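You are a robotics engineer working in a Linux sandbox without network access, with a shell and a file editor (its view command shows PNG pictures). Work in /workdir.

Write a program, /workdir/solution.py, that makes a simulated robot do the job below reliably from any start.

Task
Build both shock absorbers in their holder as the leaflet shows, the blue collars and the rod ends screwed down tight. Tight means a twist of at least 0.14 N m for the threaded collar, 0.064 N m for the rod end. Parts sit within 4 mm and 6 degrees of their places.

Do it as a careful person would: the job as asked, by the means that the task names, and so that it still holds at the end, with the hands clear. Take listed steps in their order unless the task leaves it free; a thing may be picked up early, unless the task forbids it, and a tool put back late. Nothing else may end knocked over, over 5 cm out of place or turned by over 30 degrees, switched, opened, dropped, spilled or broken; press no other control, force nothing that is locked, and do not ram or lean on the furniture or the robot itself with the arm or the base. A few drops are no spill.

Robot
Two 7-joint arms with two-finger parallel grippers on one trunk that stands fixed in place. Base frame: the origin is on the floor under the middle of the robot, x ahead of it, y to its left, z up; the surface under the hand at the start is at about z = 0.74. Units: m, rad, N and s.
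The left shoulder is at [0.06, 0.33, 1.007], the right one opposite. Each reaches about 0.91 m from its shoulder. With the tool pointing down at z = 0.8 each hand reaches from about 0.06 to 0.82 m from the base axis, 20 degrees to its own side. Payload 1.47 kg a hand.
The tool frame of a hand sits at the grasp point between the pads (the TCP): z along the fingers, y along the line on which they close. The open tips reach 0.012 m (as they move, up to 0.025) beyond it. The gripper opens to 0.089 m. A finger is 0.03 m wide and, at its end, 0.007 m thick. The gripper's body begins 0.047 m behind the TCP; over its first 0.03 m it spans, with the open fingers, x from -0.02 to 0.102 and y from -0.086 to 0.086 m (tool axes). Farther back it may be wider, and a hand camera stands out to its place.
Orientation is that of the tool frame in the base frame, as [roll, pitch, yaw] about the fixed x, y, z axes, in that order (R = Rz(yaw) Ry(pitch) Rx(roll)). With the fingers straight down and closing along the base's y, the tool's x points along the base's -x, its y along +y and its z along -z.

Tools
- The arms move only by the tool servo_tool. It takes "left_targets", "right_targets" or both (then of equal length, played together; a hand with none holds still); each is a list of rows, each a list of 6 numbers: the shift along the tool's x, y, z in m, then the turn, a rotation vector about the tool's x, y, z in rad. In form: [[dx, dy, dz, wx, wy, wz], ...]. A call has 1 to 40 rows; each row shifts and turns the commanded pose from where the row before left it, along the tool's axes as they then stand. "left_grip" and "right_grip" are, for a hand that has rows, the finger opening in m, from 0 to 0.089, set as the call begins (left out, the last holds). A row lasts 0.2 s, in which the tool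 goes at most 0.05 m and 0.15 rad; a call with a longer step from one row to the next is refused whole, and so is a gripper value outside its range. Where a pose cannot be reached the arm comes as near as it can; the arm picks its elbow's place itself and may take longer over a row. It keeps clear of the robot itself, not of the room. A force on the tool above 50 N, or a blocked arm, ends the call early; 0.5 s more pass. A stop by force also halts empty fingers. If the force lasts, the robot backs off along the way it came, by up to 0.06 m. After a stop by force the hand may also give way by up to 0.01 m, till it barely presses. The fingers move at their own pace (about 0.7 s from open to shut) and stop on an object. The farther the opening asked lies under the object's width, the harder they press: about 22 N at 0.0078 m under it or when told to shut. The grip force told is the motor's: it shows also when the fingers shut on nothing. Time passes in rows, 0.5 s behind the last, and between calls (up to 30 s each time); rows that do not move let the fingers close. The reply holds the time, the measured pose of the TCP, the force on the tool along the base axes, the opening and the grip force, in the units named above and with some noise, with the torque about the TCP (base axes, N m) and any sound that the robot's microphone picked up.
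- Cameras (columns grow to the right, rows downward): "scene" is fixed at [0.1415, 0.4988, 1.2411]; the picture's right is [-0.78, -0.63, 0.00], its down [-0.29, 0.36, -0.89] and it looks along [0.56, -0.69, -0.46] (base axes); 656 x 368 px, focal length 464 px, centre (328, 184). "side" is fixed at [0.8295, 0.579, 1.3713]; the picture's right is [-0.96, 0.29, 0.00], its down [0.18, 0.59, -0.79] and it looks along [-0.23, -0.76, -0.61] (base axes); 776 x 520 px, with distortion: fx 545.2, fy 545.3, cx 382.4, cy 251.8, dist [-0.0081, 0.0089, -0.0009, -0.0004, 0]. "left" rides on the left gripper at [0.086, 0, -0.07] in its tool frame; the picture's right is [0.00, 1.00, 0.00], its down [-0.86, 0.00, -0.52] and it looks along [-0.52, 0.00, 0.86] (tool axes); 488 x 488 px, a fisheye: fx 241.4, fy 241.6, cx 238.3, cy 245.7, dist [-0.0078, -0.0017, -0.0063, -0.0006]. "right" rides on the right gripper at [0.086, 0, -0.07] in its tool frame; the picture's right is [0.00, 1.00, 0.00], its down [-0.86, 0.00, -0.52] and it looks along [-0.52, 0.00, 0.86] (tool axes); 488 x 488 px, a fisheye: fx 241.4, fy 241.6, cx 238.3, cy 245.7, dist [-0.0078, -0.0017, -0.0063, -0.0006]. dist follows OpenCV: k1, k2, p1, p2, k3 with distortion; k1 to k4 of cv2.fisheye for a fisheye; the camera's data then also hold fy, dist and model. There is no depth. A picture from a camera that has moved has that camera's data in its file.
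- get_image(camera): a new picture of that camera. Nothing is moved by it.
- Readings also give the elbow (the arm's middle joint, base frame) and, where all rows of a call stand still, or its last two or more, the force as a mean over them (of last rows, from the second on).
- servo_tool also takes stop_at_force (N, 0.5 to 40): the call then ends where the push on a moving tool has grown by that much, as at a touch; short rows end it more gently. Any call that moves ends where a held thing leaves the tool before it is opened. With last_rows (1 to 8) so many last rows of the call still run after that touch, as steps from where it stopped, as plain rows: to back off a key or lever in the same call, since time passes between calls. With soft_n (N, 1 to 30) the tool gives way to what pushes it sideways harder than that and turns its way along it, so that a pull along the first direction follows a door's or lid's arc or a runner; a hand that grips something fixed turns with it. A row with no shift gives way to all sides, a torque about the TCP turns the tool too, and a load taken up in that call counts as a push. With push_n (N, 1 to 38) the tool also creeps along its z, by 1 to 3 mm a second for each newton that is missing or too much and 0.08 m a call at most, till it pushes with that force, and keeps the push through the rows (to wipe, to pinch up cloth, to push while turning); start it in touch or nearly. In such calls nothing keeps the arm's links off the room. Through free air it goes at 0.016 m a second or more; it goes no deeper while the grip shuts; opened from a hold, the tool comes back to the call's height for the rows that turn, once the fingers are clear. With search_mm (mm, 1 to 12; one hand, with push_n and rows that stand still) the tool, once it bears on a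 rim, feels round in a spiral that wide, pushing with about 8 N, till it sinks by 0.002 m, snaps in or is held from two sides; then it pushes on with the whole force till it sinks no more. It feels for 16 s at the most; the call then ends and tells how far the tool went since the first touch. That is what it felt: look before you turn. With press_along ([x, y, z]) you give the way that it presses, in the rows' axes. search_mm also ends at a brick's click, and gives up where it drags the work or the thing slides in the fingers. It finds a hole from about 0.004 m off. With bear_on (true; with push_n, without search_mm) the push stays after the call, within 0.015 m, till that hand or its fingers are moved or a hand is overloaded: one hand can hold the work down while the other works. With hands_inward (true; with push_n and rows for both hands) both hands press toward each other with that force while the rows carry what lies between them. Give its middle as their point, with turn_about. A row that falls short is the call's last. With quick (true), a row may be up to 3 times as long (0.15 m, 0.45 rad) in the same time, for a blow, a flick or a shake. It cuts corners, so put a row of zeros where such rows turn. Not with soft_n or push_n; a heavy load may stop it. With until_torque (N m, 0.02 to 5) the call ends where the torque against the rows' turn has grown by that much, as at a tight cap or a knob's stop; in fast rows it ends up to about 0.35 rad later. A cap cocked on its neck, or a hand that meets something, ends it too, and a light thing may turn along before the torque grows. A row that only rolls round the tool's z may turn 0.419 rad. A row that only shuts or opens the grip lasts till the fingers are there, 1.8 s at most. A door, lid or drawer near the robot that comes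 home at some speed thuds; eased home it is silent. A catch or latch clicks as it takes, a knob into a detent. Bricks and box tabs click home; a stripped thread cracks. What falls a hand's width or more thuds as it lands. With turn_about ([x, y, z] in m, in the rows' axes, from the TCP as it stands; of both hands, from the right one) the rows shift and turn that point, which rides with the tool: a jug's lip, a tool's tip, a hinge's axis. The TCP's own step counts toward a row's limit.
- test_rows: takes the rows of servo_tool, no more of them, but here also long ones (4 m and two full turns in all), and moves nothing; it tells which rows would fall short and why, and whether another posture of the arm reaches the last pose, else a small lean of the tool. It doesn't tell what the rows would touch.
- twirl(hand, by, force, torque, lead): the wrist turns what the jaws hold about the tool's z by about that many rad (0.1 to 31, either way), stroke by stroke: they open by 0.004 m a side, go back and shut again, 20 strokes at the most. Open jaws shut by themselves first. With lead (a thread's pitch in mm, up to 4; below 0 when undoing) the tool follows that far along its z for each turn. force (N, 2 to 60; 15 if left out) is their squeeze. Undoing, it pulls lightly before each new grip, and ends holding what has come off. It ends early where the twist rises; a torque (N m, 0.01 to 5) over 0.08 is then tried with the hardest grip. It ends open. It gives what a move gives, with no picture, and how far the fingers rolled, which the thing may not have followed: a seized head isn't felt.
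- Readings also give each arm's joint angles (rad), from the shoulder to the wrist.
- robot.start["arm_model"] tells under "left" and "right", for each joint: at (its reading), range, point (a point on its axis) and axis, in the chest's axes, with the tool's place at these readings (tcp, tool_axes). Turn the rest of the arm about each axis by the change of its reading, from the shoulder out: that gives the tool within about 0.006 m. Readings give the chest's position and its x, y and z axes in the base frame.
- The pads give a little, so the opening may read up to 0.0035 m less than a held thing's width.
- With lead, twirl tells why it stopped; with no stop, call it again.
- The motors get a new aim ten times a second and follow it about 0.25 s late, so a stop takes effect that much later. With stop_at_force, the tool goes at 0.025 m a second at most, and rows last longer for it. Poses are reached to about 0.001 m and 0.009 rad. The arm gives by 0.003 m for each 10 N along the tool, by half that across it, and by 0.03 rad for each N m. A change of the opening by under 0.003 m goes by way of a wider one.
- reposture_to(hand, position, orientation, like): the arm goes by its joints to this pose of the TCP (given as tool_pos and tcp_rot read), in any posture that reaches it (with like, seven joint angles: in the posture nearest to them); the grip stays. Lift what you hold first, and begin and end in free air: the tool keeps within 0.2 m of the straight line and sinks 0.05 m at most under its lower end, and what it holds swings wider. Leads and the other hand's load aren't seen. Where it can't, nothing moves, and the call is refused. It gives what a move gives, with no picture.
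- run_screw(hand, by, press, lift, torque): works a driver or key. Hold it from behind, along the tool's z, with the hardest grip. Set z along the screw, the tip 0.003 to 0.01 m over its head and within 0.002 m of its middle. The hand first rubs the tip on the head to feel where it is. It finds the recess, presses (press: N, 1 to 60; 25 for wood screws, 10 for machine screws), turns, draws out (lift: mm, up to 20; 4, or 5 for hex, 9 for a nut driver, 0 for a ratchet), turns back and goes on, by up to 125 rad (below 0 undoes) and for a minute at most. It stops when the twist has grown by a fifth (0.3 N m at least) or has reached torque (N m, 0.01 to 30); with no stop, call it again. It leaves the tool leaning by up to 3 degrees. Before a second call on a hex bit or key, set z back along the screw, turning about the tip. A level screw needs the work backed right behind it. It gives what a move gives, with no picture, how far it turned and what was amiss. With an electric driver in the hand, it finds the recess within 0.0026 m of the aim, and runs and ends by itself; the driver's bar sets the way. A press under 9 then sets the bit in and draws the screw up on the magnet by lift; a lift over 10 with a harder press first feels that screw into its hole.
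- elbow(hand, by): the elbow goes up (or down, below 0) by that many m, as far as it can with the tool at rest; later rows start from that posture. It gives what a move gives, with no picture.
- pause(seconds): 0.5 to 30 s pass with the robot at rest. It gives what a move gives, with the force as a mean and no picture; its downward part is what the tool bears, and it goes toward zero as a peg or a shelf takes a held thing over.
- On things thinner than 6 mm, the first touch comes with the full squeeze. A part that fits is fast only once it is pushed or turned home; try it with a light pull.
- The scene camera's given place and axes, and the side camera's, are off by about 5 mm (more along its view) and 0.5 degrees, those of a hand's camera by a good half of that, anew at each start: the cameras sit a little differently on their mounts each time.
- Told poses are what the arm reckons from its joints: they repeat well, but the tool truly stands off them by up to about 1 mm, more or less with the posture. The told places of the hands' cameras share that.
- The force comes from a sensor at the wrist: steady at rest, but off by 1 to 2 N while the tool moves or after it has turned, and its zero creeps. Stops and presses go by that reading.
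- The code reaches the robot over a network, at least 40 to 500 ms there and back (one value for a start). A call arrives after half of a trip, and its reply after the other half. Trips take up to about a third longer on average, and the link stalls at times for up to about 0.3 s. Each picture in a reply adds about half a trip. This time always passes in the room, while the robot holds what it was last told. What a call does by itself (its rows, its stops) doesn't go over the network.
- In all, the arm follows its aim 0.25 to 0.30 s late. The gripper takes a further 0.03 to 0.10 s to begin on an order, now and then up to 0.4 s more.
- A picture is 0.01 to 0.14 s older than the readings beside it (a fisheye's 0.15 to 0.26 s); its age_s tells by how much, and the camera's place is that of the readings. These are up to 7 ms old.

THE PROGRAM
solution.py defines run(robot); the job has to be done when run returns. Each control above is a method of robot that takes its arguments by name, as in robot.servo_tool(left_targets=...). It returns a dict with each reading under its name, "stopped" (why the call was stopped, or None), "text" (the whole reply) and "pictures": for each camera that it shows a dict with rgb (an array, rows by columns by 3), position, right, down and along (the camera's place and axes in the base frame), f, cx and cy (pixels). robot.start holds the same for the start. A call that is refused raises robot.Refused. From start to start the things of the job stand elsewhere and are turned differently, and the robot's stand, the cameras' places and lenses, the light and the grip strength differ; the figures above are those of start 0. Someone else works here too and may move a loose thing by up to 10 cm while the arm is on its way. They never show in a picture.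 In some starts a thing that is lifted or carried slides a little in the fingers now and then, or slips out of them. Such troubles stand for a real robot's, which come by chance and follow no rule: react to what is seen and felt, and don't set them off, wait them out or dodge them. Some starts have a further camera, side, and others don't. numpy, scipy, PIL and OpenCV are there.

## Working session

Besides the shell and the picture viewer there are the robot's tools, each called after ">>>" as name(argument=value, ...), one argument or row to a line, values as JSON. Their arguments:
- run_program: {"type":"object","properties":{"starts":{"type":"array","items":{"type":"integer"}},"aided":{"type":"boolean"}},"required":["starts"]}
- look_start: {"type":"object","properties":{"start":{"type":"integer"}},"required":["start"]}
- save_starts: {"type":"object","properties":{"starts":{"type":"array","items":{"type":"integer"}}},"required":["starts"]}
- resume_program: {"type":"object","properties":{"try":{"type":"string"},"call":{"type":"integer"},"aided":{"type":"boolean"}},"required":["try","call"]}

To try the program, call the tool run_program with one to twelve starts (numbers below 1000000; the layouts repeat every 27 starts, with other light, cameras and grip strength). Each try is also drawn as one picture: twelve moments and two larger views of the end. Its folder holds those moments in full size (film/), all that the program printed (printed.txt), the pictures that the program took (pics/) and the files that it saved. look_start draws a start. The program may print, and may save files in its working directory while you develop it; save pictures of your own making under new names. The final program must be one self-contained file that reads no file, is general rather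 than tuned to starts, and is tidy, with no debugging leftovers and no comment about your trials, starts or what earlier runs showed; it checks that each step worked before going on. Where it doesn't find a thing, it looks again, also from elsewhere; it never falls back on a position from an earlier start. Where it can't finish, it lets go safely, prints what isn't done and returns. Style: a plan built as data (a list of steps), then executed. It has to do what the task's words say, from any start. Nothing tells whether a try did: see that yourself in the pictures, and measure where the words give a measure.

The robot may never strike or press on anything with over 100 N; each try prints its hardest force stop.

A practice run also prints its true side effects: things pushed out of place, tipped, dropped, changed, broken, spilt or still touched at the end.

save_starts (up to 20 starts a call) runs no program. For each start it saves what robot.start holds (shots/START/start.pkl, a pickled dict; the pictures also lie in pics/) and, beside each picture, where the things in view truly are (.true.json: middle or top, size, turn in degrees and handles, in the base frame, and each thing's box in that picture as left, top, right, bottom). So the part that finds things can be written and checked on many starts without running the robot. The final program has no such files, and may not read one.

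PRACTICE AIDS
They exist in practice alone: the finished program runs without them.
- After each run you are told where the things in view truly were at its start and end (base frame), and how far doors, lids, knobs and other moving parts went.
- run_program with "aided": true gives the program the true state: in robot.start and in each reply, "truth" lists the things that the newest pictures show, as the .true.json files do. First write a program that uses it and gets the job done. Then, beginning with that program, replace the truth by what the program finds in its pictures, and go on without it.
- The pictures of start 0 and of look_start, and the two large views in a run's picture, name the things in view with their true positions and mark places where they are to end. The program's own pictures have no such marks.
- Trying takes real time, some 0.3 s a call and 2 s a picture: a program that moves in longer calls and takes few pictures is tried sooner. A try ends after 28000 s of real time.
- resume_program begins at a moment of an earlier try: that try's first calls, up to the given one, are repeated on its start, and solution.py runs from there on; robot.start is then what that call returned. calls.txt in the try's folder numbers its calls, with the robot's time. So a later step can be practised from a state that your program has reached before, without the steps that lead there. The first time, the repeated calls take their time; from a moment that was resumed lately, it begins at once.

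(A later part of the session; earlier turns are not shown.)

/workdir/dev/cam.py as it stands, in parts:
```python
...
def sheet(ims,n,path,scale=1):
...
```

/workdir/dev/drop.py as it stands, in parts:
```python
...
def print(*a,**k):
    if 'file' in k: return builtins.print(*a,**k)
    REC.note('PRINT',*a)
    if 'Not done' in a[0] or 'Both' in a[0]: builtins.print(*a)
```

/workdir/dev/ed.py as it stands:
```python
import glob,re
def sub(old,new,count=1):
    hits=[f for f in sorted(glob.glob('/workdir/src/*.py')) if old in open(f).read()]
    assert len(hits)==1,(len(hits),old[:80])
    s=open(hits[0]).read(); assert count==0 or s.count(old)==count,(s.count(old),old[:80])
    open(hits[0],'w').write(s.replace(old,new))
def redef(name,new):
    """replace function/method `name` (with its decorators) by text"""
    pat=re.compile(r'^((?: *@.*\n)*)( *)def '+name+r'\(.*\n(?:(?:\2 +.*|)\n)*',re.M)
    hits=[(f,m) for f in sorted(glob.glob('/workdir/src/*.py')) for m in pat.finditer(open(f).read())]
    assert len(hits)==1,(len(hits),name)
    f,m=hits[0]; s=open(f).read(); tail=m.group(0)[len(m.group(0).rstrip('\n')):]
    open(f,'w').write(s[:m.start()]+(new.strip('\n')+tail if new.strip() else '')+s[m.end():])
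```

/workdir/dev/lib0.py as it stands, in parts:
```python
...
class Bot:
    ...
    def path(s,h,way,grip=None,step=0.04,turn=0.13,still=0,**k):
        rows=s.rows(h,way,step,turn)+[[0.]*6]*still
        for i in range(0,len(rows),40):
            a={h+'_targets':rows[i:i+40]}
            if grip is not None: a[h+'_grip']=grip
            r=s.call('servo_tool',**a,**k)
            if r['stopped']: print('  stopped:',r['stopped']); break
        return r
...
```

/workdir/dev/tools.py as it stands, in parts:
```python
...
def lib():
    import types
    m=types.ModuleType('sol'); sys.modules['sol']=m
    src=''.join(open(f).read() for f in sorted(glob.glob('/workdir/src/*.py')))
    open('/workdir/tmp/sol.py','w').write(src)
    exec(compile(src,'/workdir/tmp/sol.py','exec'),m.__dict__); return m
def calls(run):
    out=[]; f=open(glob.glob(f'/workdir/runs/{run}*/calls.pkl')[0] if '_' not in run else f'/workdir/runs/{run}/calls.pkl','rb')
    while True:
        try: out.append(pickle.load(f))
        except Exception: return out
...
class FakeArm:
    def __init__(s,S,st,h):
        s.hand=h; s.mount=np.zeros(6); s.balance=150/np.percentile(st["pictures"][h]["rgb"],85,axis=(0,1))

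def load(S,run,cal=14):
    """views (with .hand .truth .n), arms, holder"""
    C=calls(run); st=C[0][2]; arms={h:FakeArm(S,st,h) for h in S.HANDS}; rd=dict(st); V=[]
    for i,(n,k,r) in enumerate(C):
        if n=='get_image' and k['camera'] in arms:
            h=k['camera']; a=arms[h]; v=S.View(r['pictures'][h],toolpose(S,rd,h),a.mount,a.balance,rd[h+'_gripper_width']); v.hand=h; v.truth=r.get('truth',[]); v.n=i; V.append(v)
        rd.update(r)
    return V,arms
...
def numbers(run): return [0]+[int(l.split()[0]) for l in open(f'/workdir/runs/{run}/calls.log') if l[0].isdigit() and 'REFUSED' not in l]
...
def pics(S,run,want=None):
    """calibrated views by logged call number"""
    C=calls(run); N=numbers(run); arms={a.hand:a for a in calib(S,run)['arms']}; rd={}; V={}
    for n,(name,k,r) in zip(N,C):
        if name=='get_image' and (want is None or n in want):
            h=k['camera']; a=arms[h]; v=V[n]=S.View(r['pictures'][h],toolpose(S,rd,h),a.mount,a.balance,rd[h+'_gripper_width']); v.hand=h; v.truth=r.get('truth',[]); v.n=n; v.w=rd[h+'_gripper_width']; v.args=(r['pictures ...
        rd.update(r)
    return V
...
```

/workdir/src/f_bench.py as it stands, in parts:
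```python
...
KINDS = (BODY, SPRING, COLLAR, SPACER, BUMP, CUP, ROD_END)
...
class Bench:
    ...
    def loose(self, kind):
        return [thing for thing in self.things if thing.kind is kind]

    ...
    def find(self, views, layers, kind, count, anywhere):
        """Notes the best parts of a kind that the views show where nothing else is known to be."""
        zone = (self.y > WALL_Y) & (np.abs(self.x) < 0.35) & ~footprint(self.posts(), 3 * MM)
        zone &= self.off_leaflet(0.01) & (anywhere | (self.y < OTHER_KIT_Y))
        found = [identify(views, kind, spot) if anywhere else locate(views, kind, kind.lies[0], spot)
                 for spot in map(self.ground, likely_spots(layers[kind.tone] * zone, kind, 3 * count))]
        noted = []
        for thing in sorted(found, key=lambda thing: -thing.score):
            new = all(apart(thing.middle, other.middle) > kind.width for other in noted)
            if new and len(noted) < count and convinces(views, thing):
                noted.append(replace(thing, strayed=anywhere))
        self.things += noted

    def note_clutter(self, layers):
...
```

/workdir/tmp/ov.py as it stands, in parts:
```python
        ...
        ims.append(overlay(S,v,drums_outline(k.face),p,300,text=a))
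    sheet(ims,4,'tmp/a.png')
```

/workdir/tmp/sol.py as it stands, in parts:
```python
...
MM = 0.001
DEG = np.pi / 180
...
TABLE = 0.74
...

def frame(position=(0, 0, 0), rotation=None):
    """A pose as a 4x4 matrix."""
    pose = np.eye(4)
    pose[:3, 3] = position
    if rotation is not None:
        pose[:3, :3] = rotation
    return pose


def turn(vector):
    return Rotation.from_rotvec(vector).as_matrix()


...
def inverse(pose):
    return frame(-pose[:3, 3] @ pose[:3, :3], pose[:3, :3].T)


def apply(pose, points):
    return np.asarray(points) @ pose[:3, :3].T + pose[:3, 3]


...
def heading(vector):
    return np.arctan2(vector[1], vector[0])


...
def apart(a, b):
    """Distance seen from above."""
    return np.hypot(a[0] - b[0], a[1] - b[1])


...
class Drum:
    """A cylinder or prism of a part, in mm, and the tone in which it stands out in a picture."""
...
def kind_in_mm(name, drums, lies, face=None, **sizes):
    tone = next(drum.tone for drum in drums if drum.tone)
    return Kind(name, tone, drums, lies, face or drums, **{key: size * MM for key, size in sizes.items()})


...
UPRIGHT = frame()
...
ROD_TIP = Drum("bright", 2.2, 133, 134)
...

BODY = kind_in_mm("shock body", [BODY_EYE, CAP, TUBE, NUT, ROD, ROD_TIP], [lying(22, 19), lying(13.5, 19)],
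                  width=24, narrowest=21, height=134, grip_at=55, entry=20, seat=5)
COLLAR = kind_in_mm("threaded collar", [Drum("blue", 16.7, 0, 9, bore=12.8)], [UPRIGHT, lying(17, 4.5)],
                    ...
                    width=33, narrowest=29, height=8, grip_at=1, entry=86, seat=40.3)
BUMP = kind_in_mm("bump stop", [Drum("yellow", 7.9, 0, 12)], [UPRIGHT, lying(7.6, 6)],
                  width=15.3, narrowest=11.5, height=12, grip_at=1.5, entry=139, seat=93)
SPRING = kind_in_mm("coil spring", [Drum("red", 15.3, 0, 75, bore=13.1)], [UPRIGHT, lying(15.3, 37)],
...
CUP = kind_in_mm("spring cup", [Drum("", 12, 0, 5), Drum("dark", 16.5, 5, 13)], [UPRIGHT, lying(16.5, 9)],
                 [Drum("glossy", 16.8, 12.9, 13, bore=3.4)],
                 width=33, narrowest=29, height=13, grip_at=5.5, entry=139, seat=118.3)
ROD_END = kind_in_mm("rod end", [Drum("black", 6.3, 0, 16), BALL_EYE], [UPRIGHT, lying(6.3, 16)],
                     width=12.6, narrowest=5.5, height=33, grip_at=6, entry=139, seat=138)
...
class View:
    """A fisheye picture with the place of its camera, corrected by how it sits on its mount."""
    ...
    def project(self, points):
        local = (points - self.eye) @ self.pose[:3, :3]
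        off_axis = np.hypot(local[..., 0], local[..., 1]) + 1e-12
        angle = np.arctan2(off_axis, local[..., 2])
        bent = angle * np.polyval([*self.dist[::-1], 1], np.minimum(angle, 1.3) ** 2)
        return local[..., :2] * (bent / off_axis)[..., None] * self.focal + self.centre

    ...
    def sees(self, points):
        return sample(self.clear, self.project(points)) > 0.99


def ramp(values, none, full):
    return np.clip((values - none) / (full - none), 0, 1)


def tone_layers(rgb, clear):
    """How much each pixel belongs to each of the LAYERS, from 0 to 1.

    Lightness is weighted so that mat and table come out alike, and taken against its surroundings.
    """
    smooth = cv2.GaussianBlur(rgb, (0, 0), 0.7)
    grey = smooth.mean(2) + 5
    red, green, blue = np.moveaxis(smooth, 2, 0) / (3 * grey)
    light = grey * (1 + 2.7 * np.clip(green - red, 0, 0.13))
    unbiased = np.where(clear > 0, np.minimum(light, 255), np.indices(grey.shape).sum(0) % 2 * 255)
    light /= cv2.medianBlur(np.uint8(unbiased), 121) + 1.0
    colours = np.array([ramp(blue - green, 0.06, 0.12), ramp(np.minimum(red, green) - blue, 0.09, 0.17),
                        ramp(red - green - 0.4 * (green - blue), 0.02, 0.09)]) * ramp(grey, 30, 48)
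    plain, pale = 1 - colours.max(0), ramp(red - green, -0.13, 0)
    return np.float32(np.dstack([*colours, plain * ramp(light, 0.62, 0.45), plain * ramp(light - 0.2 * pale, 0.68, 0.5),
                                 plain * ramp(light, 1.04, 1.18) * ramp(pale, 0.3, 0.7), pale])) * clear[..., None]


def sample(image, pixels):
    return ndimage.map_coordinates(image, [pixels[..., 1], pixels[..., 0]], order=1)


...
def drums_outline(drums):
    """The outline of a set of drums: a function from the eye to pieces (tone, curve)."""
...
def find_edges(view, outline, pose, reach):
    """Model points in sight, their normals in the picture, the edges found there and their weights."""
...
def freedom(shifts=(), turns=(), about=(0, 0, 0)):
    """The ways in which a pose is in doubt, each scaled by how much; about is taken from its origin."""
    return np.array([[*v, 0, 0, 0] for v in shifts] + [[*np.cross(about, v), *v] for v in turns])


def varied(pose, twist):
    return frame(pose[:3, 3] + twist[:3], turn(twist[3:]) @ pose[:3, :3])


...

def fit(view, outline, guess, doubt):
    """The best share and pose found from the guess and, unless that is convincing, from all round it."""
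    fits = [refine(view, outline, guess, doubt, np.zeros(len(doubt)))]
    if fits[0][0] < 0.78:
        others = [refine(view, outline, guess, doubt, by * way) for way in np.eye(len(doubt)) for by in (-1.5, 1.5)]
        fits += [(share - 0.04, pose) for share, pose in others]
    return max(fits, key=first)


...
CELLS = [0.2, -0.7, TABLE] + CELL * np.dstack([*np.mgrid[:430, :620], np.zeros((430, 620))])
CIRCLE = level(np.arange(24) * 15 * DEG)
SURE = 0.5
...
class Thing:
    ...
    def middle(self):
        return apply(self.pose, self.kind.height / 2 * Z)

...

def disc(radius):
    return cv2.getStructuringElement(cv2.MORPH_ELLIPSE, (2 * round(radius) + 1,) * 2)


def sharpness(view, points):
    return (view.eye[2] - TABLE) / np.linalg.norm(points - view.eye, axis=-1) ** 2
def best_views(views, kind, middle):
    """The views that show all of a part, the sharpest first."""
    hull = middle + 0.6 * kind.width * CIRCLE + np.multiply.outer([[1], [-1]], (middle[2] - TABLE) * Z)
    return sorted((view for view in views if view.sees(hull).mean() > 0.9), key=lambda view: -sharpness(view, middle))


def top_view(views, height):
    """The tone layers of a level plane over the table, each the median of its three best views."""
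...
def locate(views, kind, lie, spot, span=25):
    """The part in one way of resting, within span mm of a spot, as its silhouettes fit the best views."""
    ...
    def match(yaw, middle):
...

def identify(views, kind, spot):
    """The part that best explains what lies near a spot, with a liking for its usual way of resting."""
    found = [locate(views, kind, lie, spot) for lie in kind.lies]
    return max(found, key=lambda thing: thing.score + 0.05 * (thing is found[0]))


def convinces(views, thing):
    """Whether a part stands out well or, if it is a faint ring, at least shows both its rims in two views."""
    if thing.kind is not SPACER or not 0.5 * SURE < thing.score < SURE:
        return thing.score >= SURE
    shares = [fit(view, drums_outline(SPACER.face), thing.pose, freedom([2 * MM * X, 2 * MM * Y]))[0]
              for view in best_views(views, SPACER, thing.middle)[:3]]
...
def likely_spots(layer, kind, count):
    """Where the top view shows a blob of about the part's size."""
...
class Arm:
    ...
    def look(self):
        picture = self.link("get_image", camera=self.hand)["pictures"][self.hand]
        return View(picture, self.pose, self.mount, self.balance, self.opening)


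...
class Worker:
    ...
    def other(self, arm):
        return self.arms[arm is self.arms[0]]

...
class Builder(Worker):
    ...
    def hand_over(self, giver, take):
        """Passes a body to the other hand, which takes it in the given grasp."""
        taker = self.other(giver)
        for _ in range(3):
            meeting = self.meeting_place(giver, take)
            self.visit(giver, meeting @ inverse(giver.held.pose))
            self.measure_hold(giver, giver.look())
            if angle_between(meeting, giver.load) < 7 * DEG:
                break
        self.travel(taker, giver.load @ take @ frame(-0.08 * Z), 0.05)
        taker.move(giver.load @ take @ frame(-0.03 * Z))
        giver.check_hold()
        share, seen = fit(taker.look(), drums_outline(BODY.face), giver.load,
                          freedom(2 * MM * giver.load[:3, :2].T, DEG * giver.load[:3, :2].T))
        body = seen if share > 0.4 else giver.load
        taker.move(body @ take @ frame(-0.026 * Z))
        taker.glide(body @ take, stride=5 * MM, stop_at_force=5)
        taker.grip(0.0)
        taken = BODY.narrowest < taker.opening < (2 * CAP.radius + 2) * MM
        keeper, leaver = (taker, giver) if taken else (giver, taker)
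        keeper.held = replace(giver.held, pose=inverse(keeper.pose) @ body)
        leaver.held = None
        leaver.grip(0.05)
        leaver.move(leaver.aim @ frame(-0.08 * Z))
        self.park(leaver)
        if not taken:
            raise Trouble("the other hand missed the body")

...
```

```bash
cd /workdir && cat > dev/near.py <<'E'
# crops of a true thing: near.py cols size  run:name:tiltlo:tilthi:count ...
from tools import *
S=lib(); ims=[]; size=int(sys.argv[2])
for a in sys.argv[3:]:
    run,name,lo,hi,cnt=a.split(':'); run=run.replace('_','_start'); C=calls(run); N=numbers(run); best=[]
    for n,(nm,k,r) in zip(N,C):
        if nm=='get_image':
            for t in r.get('truth',[]):
                if t['name'].endswith(name) and t['name'] in [x.name for x in S.KINDS] and int(lo)<=t['tilt']<=int(hi) and t['centre'][2]<0.772:
                    best.append((np.linalg.norm(np.array(t['centre'])-r['pictures'][k['camera']]['position']),n,t))
    best.sort(key=lambda b:b[0]); V=pics(S,run,[b[1] for b in best[:int(cnt)*3]]); got=0
    for d,n,t in best[:int(cnt)*3]:
        v=V[n]; c=v.project(np.array(t['centre']))
        if got>=int(cnt) or not v.sees(np.array([t['centre']]))[0]: continue
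        got+=1; k=size/(241*1.5*max(t['size'])/d)
        M=np.array([[k,0,size/2-k*c[0]],[0,k,size/2-k*c[1]]]); im=cv2.warpAffine(np.uint8(255*np.clip(v.rgb/255,0,1)**0.7),M,(size,size),flags=cv2.INTER_CUBIC)
        cv2.putText(im,f"{run[9:]}:{n} t{t['tilt']}",(2,12),0,0.45,(255,0,255)); ims.append(im)
sheet(ims,int(sys.argv[1]),'tmp/a.png')
E
./py dev/near.py 6 230 030_61:collar:170:180:2 030_71:collar:170:180:1 030_61:collar:0:5:2 030_71:collar:0:5:1 030_56:cup:170:180:4 030_56:cup:0:5:2 030_67:stop:80:100:4 030_67:stop:0:5:2
```

```text
(no output)
```

View /workdir/tmp/a.png

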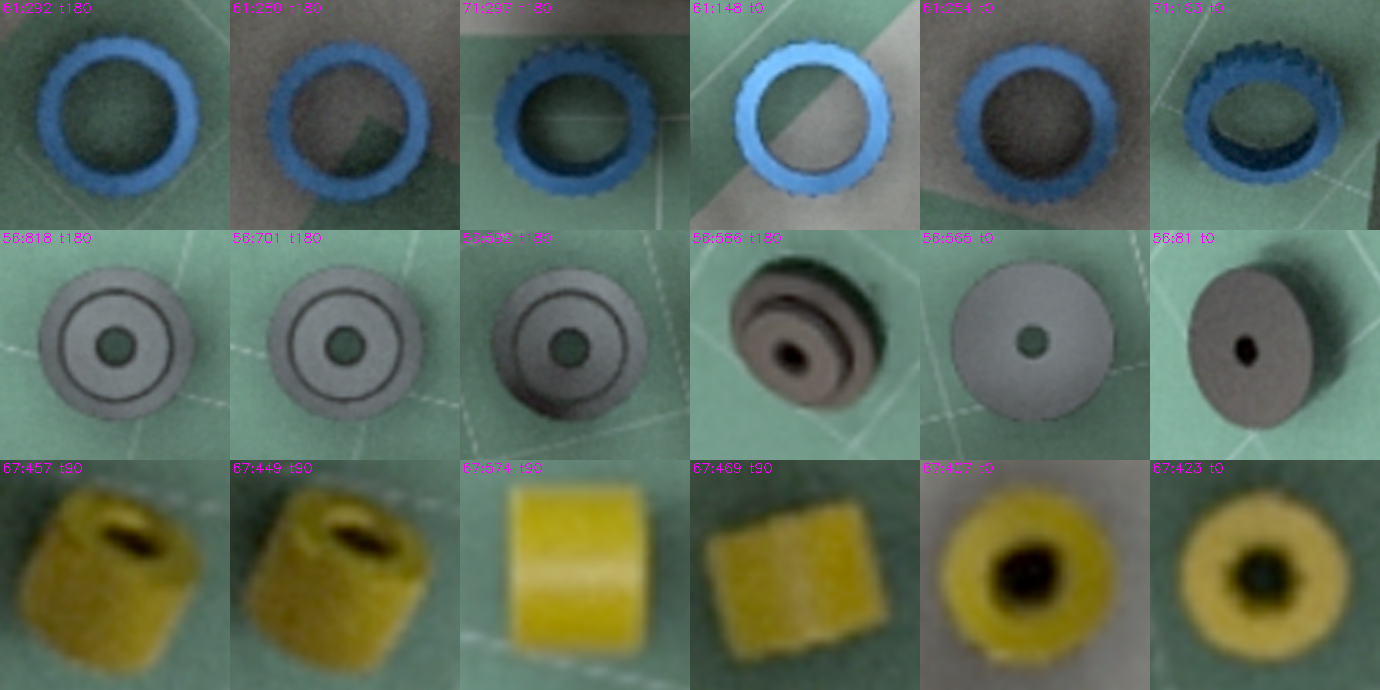

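```bash
cd /workdir && for r in runs/030* runs/029*; do for s in left right; do ./st ${r#runs/} "fit the $s collar" "saf=3" 2>/dev/null | tail -1 | sed -E 's/.*,([0-9.]*)\] az.*/\1/' | tr '\n' ' '; done; echo -n "| "; done; echo; W=170 ./lg 030_start63 205 245 | grep -v "identify\|PIC\|REFUSED"; W=170 ./lg 030_start57 186 300 | grep "sight\|hold\|fit\|PRINT" | head -12
```

```text
805.2 804.7 | 805.6 805.2 | | 805.3 801.0 | 805.1 804.9 | | 804.9 805.8 | 805.1 806.0 | 805.0 805.9 | 806.0 804.8 | 805.8 801.1 | 806.7 805.5 | 805.8 804.2 | 805.2 804.8 | 805.5 805.6 | 805.3 804.7 | 806.3 805.1 | 806.0 805.7 | 805.8 805.3 | 804.9 806.1 | 
159 repos l  p[480.1,-0.2,899.7] az-80.0 l38.1 F[0.2,-0.6,-0.2] w0.0/22.7
# FOUND shock body [528.2, 57.5, 762.0] z[0.943, 0.334, 0.0] yaw0.0 0.67 err[0.3, 0.9, -2.0] true yaw103.0 tilt78
161 repos l  p[537.7,60.9,821.4] az19.7 l0.3 F[0.4,-0.3,0.0] w0.0/23.1
162 l n=1 grip=0.0408 p[537.6,60.9,821.4] az19.7 l0.3 F[0.4,-0.5,-0.1] w40.8/0.0
# sight shock body False [532.1, 65.1, 762.0] z[1.0, 0.026, 0.0] yaw0.0 err[8.0, -12.1, -2.0] true yaw103.0 tilt78
164 repos l  p[541.8,65.6,821.7] az1.5 l0.2 F[0.3,-0.4,0.0] w40.8/0.1
165 l n=1 grip=0.0408 p[541.7,65.4,821.8] az1.6 l0.2 F[0.2,-0.5,-0.1] w40.8/0.0
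# sight shock body True [532.5, 63.8, 762.0] z[0.999, 0.052, 0.0] yaw0.0 err[8.4, -11.7, -2.0] true yaw103.0 tilt78
167 l n=1 p[542.1,64.2,807.3] az2.9 l0.2 F[-0.3,-0.2,-0.2] w40.8/0.0
168 l n=8 saf=4 p[542.0,64.1,777.4] az2.9 l0.2 F[0.1,-0.1,-0.1] w40.8/0.1
169 l n=1 grip=0.0 p[542.0,64.1,777.6] az2.8 l0.2 F[-0.1,-0.1,0.2] w29.6/28.1
170 l n=8 p[542.4,64.8,890.2] az2.9 l0.2 F[0.4,0.6,-1.4] w29.6/28.0
171 repos l  p[469.0,50.1,933.3] az-76.7 l63.7 F[-0.2,-0.3,-1.1] w29.6/28.1
# fit 0.11 moved [ 0.3 -1.9 -0.1] [ 0.8  0.1 -1.4]
# hold shock body [460.5, 40.5, 920.3] z[0.637, -0.435, 0.637] yaw79.9 err[-4.9, -7.7, 11.9] true yaw-13.0 tilt59
173 repos r  p[522.9,-74.2,1008.9] az64.2 l63.8 F[-0.8,0.0,0.4] w49.6/0.1
174 r n=1 grip=0.05 p[521.8,-73.8,1008.2] az64.1 l63.8 F[-0.4,0.2,0.2] w49.6/0.1
175 r n=4 p[514.5,-30.1,985.9] az63.5 l63.7 F[-0.2,0.5,-0.2] w49.6/0.1
# fit 0.25 moved [ 0.  -0.9 -0.7] [ 0.2  0.2 -0.1]
177 r n=1 p[513.4,-26.5,983.6] az63.4 l63.7 F[-0.3,0.1,0.1] w49.6/0.1
178 r n=6 saf=5 p[509.5,-3.7,973.0] az63.5 l63.7 F[0.2,0.2,0.0] w49.6/0.0
179 r n=1 grip=0.0 p[509.9,-3.5,973.3] az63.1 l63.6 F[0.6,-1.5,1.7] w0.0/21.8
180 r n=1 grip=0.05 p[509.5,-3.8,972.0] az63.4 l63.8 F[0.1,0.2,-0.1] w50.3/0.1
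181 r n=6 p[522.6,-74.5,1007.9] az63.2 l63.7 F[-0.5,-0.3,-0.3] w50.3/0.0
182 repos r  p[379.7,-360.4,1020.3] az0.1 l0.0 F[0.1,-0.2,0.0] w50.3/0.1
# PRINT stand the left body: the other hand missed the body
183 repos l  p[468.7,50.1,932.9] az-76.8 l63.9 F[0.1,-0.2,-1.3] w28.7/28.0
# fit 0.06 moved [-0.5  2.2  0.1] [-3.9  2.1 -0. ]
# hold shock body [460.3, 40.2, 920.5] z[0.638, -0.434, 0.636] yaw79.7 err[0.0, -20.9, 7.1] true yaw-19.0 tilt49
185 repos r  p[521.7,-74.2,1008.8] az63.6 l63.7 F[0.1,-0.1,0.0] w50.3/0.0
186 r n=1 grip=0.05 p[521.7,-74.3,1008.9] az63.4 l63.7 F[0.0,0.0,-0.2] w50.3/0.1
187 r n=4 p[513.5,-30.6,985.4] az63.7 l63.7 F[0.0,0.2,-0.2] w50.3/0.0
# PRINT stand the left body: the shock body is no longer where it was
# sight shock body False [592.8, 102.4, 762.0] z[0.707, -0.707, 0.0] yaw0.0 err[-3.8, -14.0, -1.0] true yaw-127.0 tilt80
# sight shock body False [586.4, 94.7, 762.0] z[0.924, -0.383, 0.0] yaw0.0 err[4.3, 0.1, -1.0] true yaw-127.0 tilt80
# sight shock body False [593.1, 102.8, 762.0] z[0.707, -0.707, 0.0] yaw0.0 err[-3.5, -13.6, -1.0] true yaw-127.0 tilt80
# sight shock body False [586.6, 95.0, 762.0] z[0.914, -0.407, 0.0] yaw0.0 err[3.8, -1.3, -1.0] true yaw-127.0 tilt80
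# PRINT stand the left body: the shock body does not keep still
# sight shock body False [592.8, 102.4, 762.0] z[0.707, -0.707, 0.0] yaw0.0 err[-3.8, -14.0, -1.0] true yaw-127.0 tilt80
# sight shock body False [586.4, 94.8, 762.0] z[0.924, -0.383, 0.0] yaw0.0 err[4.3, 0.2, -1.0] true yaw-127.0 tilt80
# sight shock body False [593.1, 102.7, 762.0] z[0.707, -0.707, 0.0] yaw0.0 err[-3.5, -13.7, -1.0] true yaw-127.0 tilt80
# sight shock body False [586.8, 95.4, 762.0] z[0.914, -0.407, 0.0] yaw0.0 err[4.0, -0.8, -1.0] true yaw-127.0 tilt80
# PRINT stand the left body: the shock body does not keep still
# sight shock body False [593.1, 102.4, 762.0] z[0.707, -0.707, 0.0] yaw0.0 err[-3.5, -14.0, -1.0] true yaw-127.0 tilt80
```

```bash
cd /workdir && ./py dev/near.py 4 330 030_57:body:70:85:2 030_63:body:70:85:2 030_66:body:70:85:2 030_69:body:70:85:2
```

```text
(no output)
```

View /workdir/tmp/a.png

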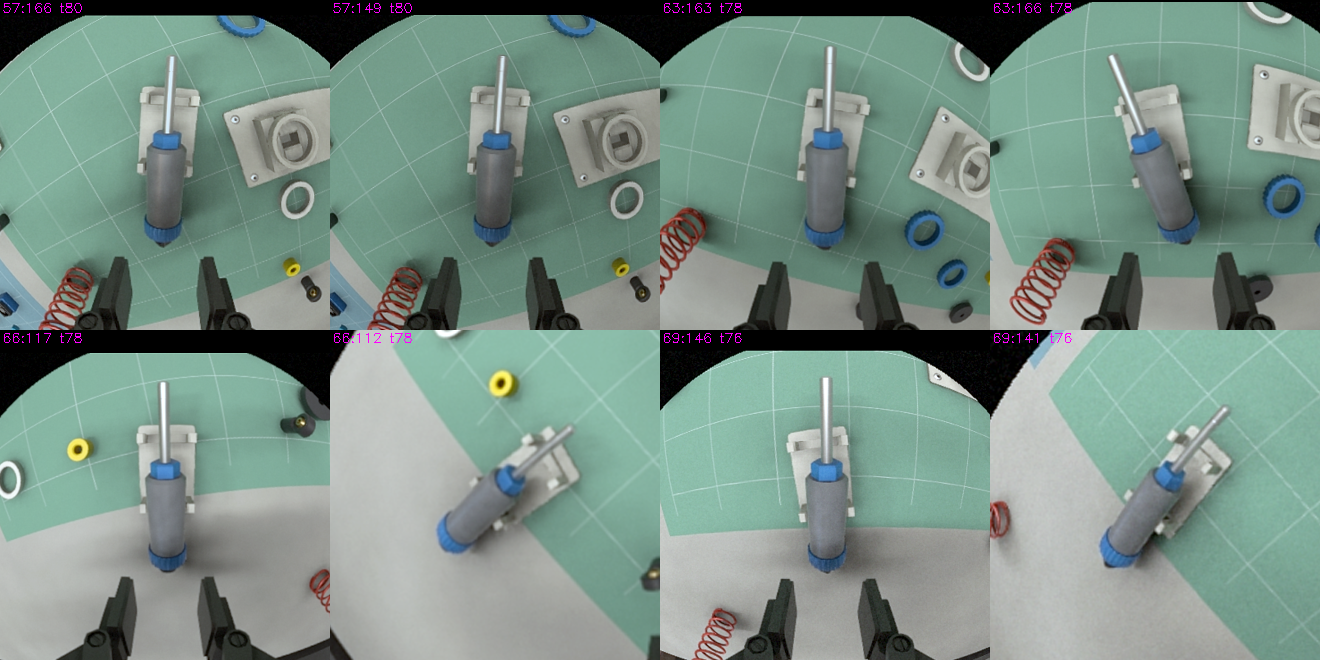

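```bash
cd /workdir
cat > tmp/e.py <<'E'
from ed import *
redef('refine','''
def edge_equations(view, outline, pose, doubt, reach):
    """A row for each outline point: its weight, by how much it misses its edge, and how each doubt moves it."""
    points, normals, edges, weights = find_edges(view, outline, pose, reach)
    pixels = view.project(points)
    moves = doubt[:, None, :3] + np.cross(doubt[:, None, 3:], points - pose[:3, 3])
    slopes = ((view.project(points + 0.01 * moves) - pixels) * normals).sum(2).T / 0.01
    return np.c_[weights, ((edges - pixels) * normals).sum(1), slopes]


def refine(views, outline, guess, doubt, amounts):
    """Draws the outline onto the nearest edges. Returns the share that lies on edges, and the pose."""
    for reach in (9, 6, 4, 2.5, 2, 1.5):
        pose = varied(guess, amounts @ doubt)
        rows = np.vstack([edge_equations(view, outline, pose, doubt, reach) for view in views])
        if len(rows) < 12:
            return 0.0, pose
        weights, misses, slopes, step = rows[:, 0], rows[:, 1], rows[:, 2:], np.zeros(len(doubt))
        for scale in np.linspace(reach, 0.3 * reach, 5):
            trust = weights / (1 + ((misses - slopes @ step) / scale) ** 2) ** 2
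            step = np.linalg.solve((slopes.T * trust) @ slopes + 3 * np.eye(len(doubt)),
                                   (slopes.T * trust) @ misses - 3 * amounts)
        amounts = amounts + step
    return np.mean((np.abs(misses - slopes @ step) < 1.0) & (weights > 0.25)), varied(guess, amounts @ doubt)
''')
sub("def fit(view,","def fit(views,"); sub("[refine(view,","[refine(views,",2)
import re,glob
for f in glob.glob('src/*.py'):
    s=open(f).read(); open(f,'w').write(s.replace("fit(view, ","fit([view], ").replace("fit(taker.look(),","fit([taker.look()],"))
sub('''    plain, pale = 1 - colours.max(0), ramp(red - green, -0.13, 0)
''','''    plain, pale = 1 - colours.max(0), ramp(red - green, -0.13, 0)
    colours[2] = cv2.morphologyEx(colours[2], cv2.MORPH_CLOSE, disc(8))
''')
sub('''against its surroundings.
''','''against its surroundings.
    The gaps between a spring's coils count as red.
''')
redef('disc','')
sub('''def tone_layers(''','''def disc(radius):
    return cv2.getStructuringElement(cv2.MORPH_ELLIPSE, (2 * round(radius) + 1,) * 2)


def tone_layers(''')
sub('''BUMP = kind_in_mm("bump stop", [Drum("yellow", 7.9, 0, 12)], [UPRIGHT, lying(7.6, 6)],
''','''BUMP = kind_in_mm("bump stop", [Drum("", 2.8, 0, 0), Drum("yellow", 7.9, 0, 12), Drum("", 2.8, 12, 12)],
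                  [UPRIGHT, lying(7.6, 6)],
''')
redef('identify','''
def identify(views, kind, spot):
    """The part that best explains what lies near a spot. A body may lie aslant, with one end on its rest."""
    thing = max((locate(views, kind, lie, spot) for lie in kind.lies), key=lambda thing: thing.score)
    if kind is BODY and thing.score > SURE:
        doubt = freedom(3 * MM * np.eye(3), [4 * DEG * Z, 5 * DEG * thing.pose[:3, 1]], 0.02 * thing.pose[:3, 2])
        footing = thing.pose @ inverse(thing.lie)
        thing.pose = fit(best_views(views, kind, thing.middle)[:3], drums_outline(kind.face), thing.pose, doubt)[1]
        thing.lie = inverse(footing) @ thing.pose
    return thing
''')
sub("[lying(22, 19), lying(13.5, 19)],","\n                  [lying(22, 19), lying(13.5, 19), lying(13.5, 19, 12), lying(24, 19, -6)],")
sub("ROD, ROD_TIP], \n","ROD, ROD_TIP],\n")
redef('lying','''
def lying(axis_height, middle, slant=0):
    return frame(axis_height * MM * Z, turn(-slant * DEG * Y) @ np.array([Z, -Y, X]).T) @ frame(-middle * MM * Z)
''')
sub('''        noted = []
        for thing in sorted(found, key=lambda thing: -thing.score):
            new = all(apart(thing.middle, other.middle) > kind.width for other in noted)
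            if new and len(noted) < count and convinces(views, thing):
                noted.append(replace(thing, strayed=anywhere))
        self.things += noted
''','''        wanted = len(self.things) + count
        for thing in sorted(found, key=lambda thing: -thing.score):
            new = all(apart(thing.middle, other.middle) > 0.9 * kind.width for other in self.loose(kind))
            if new and len(self.things) < wanted and convinces(views, thing):
                self.things.append(replace(thing, strayed=anywhere))
''')
E
./py tmp/e.py; cat > tmp/ident.py <<'E'
# replays each search after a DROP/slip: identify at the true place
from tools import *
import os,re
S=lib(); globals().update({k:v for k,v in vars(S).items() if not k.startswith('__')})
if not os.path.exists('tmp/searches.pkl'):
    D=[]
    for d in sorted(glob.glob('runs/030*')):
        run=d[5:]; ps=[]
        for l in open(d+'/calls.log'):
            if 'PRINT' in l or 'saf' in l or 'stop_at' in l: ps=[]
            if 'get_image' in l: ps.append(int(l.split()[0]))
            m=re.match(r'# FOUND ([a-z ]+) (\[.*?\])',l)
            if m and len(ps)>3: D.append([run,m[1],np.array(eval(m[2]))*MM,list(ps)])
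        V=pics(S,run,sum([x[3] for x in D if x[0]==run],[]))
        for x in D:
            if x[0]==run:
                T=[t for n in x[3] for t in V[n].truth if t['name']==x[1]][::-1]; t=min(T,key=lambda t:round(apart(t['centre'],x[2])/0.07))
                x[2:]=[t,[V[n].args for n in x[3]]]
    pickle.dump(D,open('tmp/searches.pkl','wb'))
for run,name,t,A in pickle.load(open('tmp/searches.pkl','rb')):
    if not any(name.endswith(a) for a in sys.argv[1:]): continue
    k=next(k for k in KINDS if k.name==name); V=[View(*a) for a in A]; c=np.array([*t['centre'][:2],TABLE])
    sp=likely_spots(top_view(V,0.01)[k.tone]*(apart(CELLS.T,c).T<0.07),k,3)
    th=max([identify(V,k,s) for s in sp],key=lambda t:t.score); s=np.r_[th.middle[:2],TABLE]
    print(run[9:],name[-6:],f'{th.score:.2f}',[round(locate(V,k,l,s).score*100) for l in k.lies] if k is not BODY else round(heading(th.pose[:3,2])/DEG),((th.middle-t['centre'])/MM).round(),round(np.arccos(th.pose[2,2])/DEG),t['tilt'],end='; ')
E
time ./py tmp/ident.py stop spring; echo; ./py tmp/ident.py body end cup
```

```text
55 p stop 0.77 [76, 78] [-1. -1.  2.] 90 0; 55 spring 0.83 [81, 42] [-2.  3.  0.] 0 0; 55 spring 0.83 [29, 83] [-0.  1. -1.] 90 90; 55 spring 0.86 [36, 86] [-1.  1. -1.] 90 90; 56 spring 0.89 [89, 39] [0. 0. 0.] 0 0; 56 spring 0.89 [24, 89] [ 0.  0. -1.] 90 90; 56 spring 0.87 [23, 87] [-1. -1. -1.] 90 90; 61 spring 0.86 [40, 85] [ 16.  48. -22.] 90 0; 62 p stop 0.74 [74, 71] [-0.  1.  0.] 0 0; 62 spring 0.64 [64, 39] [0. 0. 0.] 0 0; 63 spring 0.86 [87, 45] [-1.  1.  0.] 0 0; 66 p stop 0.79 [77, 80] [0. 1. 2.] 90 0; 67 p stop 0.82 [73, 83] [ 1.  0. -0.] 90 90; 68 spring 0.91 [92, 46] [-1. -1.  0.] 0 0; 68 p stop 0.78 [79, 78] [ 0. -0.  0.] 0 0; 68 spring 0.92 [92, 45] [-1. -1.  0.] 0 0; 68 spring 0.86 [32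, 86] [ 1. -1. -1.] 90 90; 68 spring 0.83 [24, 83] [-1.  0. -1.] 90 90; 68 spring 0.84 [25, 84] [-1.  1. -1.] 90 90; 68 spring 0.84 [24, 84] [-1.  0. -1.] 90 90; 68 spring 0.83 [24, 83] [-1.  1. -1.] 90 90; 69 spring 0.80 [29, 80] [ 1.  4. -1.] 90 90; 69 p stop 0.78 [79, 77] [1. 0. 0.] 0 0; 69 spring 0.82 [0, 85] [-3.  1. -1.] 90 90; 69 spring 0.79 [22, 79] [-1. -0. -1.] 90 90; 69 spring 0.79 [22, 79] [-0. -0. -1.] 90 90; 69 spring 0.81 [22, 81] [-0. -1. -1.] 90 90; 69 spring 0.83 [24, 83] [ 0. -1. -1.] 90 90; 69 spring 0.83 [24, 83] [ 0. -1. -1.] 90 90; 69 spring 0.84 [25, 84] [ 0. -1. -1.] 90 90; 69 spring 0.83 [24, 83] [ 0. -1. -1.] 90 90; 71 p stop 0.74 [74, 75] [0. 1. 2.] 90 0; 75 spring 0.86 [40, 85] [ 0.  1. -1.] 90 90; 
56 ng cup 0.59 [60, 51] [ 1. -5.  0.] 0 180; 57 k body 0.78 -15 [ 0.  0. -4.] 97 95; 57 k body 0.74 -29 [-1.  0.  1.] 78 80; 57 k body 0.73 -26 [-1.  1.  2.] 79 80; 62 ng cup 0.82 [82, 54] [ 0. -0.  0.] 0 0; 62 ng cup 0.74 [75, 65] [4. 1. 0.] 0 180; 62 ng cup 0.75 [75, 65] [3. 0. 0.] 0 180; 62 ng cup 0.69 [69, 62] [1. 0. 0.] 0 0; 62 od end 0.76 [77, 48] [-0.  1.  0.] 0 0; 62 od end 0.67 [68, 42] [ 1. -0.  0.] 0 0; 63 k body 0.80 6 [ 0. -0. -1.] 95 94; 63 k body 0.82 19 [ 1.  1. -1.] 78 78; 66 k body 0.71 -10 [-0.  0.  1.] 75 78; 66 ng cup 0.77 [77, 52] [-0. -0.  0.] 0 0; 66 ng cup 0.59 [59, 43] [ 1. -3.  0.] 0 0; 66 ng cup 0.58 [58, 41] [ 1. -2.  0.] 0 0; 66 od end 0.75 [75, 50] [-1.  0.  0.] 0 0; 66 od end 0.51 [34, 51] [-0.  0.  0.] 90 98; 68 od end 0.73 [44, 73] [-0. -2.  0.] 90 98; 69 k body 0.70 -2 [-1. -1.  1.] 72 76; 
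real	0m49.879s
user	0m48.494s
sys	0m2.127s
```

```bash
cd /workdir && cat > tmp/sights.py <<'E'
# all sight views with truth
from tools import *
import os,re
S=lib(); globals().update({k:v for k,v in vars(S).items() if not k.startswith('__')})
if not os.path.exists('tmp/sights.pkl'):
    D=[]
    for d in sorted(glob.glob('runs/030*')+glob.glob('runs/029*')):
        run=d[5:]; L=[]
        for l in open(d+'/calls.log'):
            if 'get_image' in l: n=int(l.split()[0])
            m=re.match(r'# sight ([a-z ]+) (True|False) (\[.*?\])',l)
            if m: L.append((n,m[1],np.array(eval(m[3]))*MM))
        V=pics(S,run,[x[0] for x in L])
        for n,name,p in L:
            T=[t for t in V[n].truth if t['name']==name]
            if T: D.append((run,n,name,min(T,key=lambda t:apart(t['centre'],p)),V[n].args))
    pickle.dump(D,open('tmp/sights.pkl','wb'))
D=pickle.load(open('tmp/sights.pkl','rb'))
E
cat > tmp/e.py <<'E'
exec(open('tmp/sights.py').read())
for k in (BUMP,ROD_END):
    o=[]
    for run,n,name,t,a in D:
        if name==k.name:
            v=View(*a); s=np.r_[t['centre'][:2],t['foot_top_z'][0]]; o.append((t['tilt']>45,*[round(locate([v],k,l,s).score*100) for l in k.lies]))
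    print(k.name,'up',sorted((a-b,a) for l,a,b in o if not l)[:14],'lying',[(a,b) for l,a,b in o if l])
o=[]
for run,n,name,t,a in D:
    if name==CUP.name:
        v=View(*a); sh,p=fit([v],drums_outline(CUP.face),frame(np.r_[t['centre'][:2],TABLE]),freedom([4*MM*X,4*MM*Y]))
        o.append((t['tilt'],round(sh*100),*[round(100*fit([v],drums_outline([Drum(tone,11.7,12.9,13)]),p,freedom([0.7*MM*X,0.7*MM*Y]))[0]) for tone in ('bright','glossy')]))
print(sorted((x for x in o if x[0]<90),key=lambda x:-x[2])[:8],[x for x in o if x[0]>90])
E
./py tmp/e.py
```

```text
bump stop up [(6, 61), (7, 67), (7, 70), (8, 66), (8, 67), (8, 72), (9, 68), (9, 70), (9, 72), (9, 72), (9, 75), (9, 78), (9, 83), (10, 70)] lying [(60, 80), (64, 83), (68, 84), (69, 88), (73, 88), (74, 89), (73, 88)]
rod end up [(2, 77), (5, 75), (7, 76), (8, 71), (8, 76), (8, 84), (9, 82), (11, 78), (11, 80), (11, 80), (11, 80), (11, 82), (11, 82), (13, 77)] lying [(62, 78), (52, 72), (66, 65)]
[(0, 77, 27, 31), (0, 99, 27, 35), (0, 77, 21, 21), (0, 81, 21, 25), (0, 82, 19, 21), (0, 84, 19, 25), (0, 96, 17, 17), (0, 85, 15, 17)] [(180, 69, 38, 85), (180, 78, 38, 85), (180, 81, 38, 88), (180, 50, 38, 40), (180, 42, 23, 56), (180, 49, 50, 60), (180, 43, 27, 56)]
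```

```bash
cd /workdir && cat > tmp/e.py <<'E'
exec(open('tmp/sights.py').read())
o=[]
for run,n,name,t,a in D:
    if name==CUP.name:
        v=View(*a); s=np.r_[t['centre'][:2],TABLE]; sh,p=fit([v],drums_outline(CUP.face),frame(s),freedom([4*MM*X,4*MM*Y]))
        if sh<=0.6: p=locate([v],CUP,UPRIGHT,s).pose
        g=sample(v.rgb.mean(2),v.project(apply(p,np.multiply.outer(np.arange(7,14.6,0.5)*MM,CIRCLE)+0.013*Z)))
        inv=[Drum("glossy",16.8,7.9,8),Drum("glossy",11.7,12.9,13,bore=4.2)]
        s2,p2=fit([v],drums_outline(inv),frame(s),freedom([4*MM*X,4*MM*Y]))
        o.append((t['tilt'],round(sh*100),round(s2*100),round(100*np.median(np.ptp(g,axis=0)/g.max(0))),round(apart(p[:3,3],s)/MM,1),round(apart(p2[:3,3],s)/MM,1)))
o=np.array(o); u=o[o[:,0]<90]; np.set_printoptions(suppress=True); print(len(u),u.min(0),u.max(0)); print(o[o[:,0]>90])
E
./py tmp/e.py
```

```text
28 [ 0.  76.  21.   5.   0.2  0. ] [ 0.  99.  55.  20.   3.4  6.4]
[[180.   69.   79.   51.    1.6   1.1]
 [180.   78.   84.   52.    1.5   0.9]
 [180.   81.   81.   54.    1.5   0.8]
 [180.   50.   75.   62.    3.4   1.1]
 [180.   42.   69.   54.    3.    0.9]
 [180.   49.   73.   65.    3.8   0.9]
 [180.   43.   73.   52.    3.    0.9]]
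```

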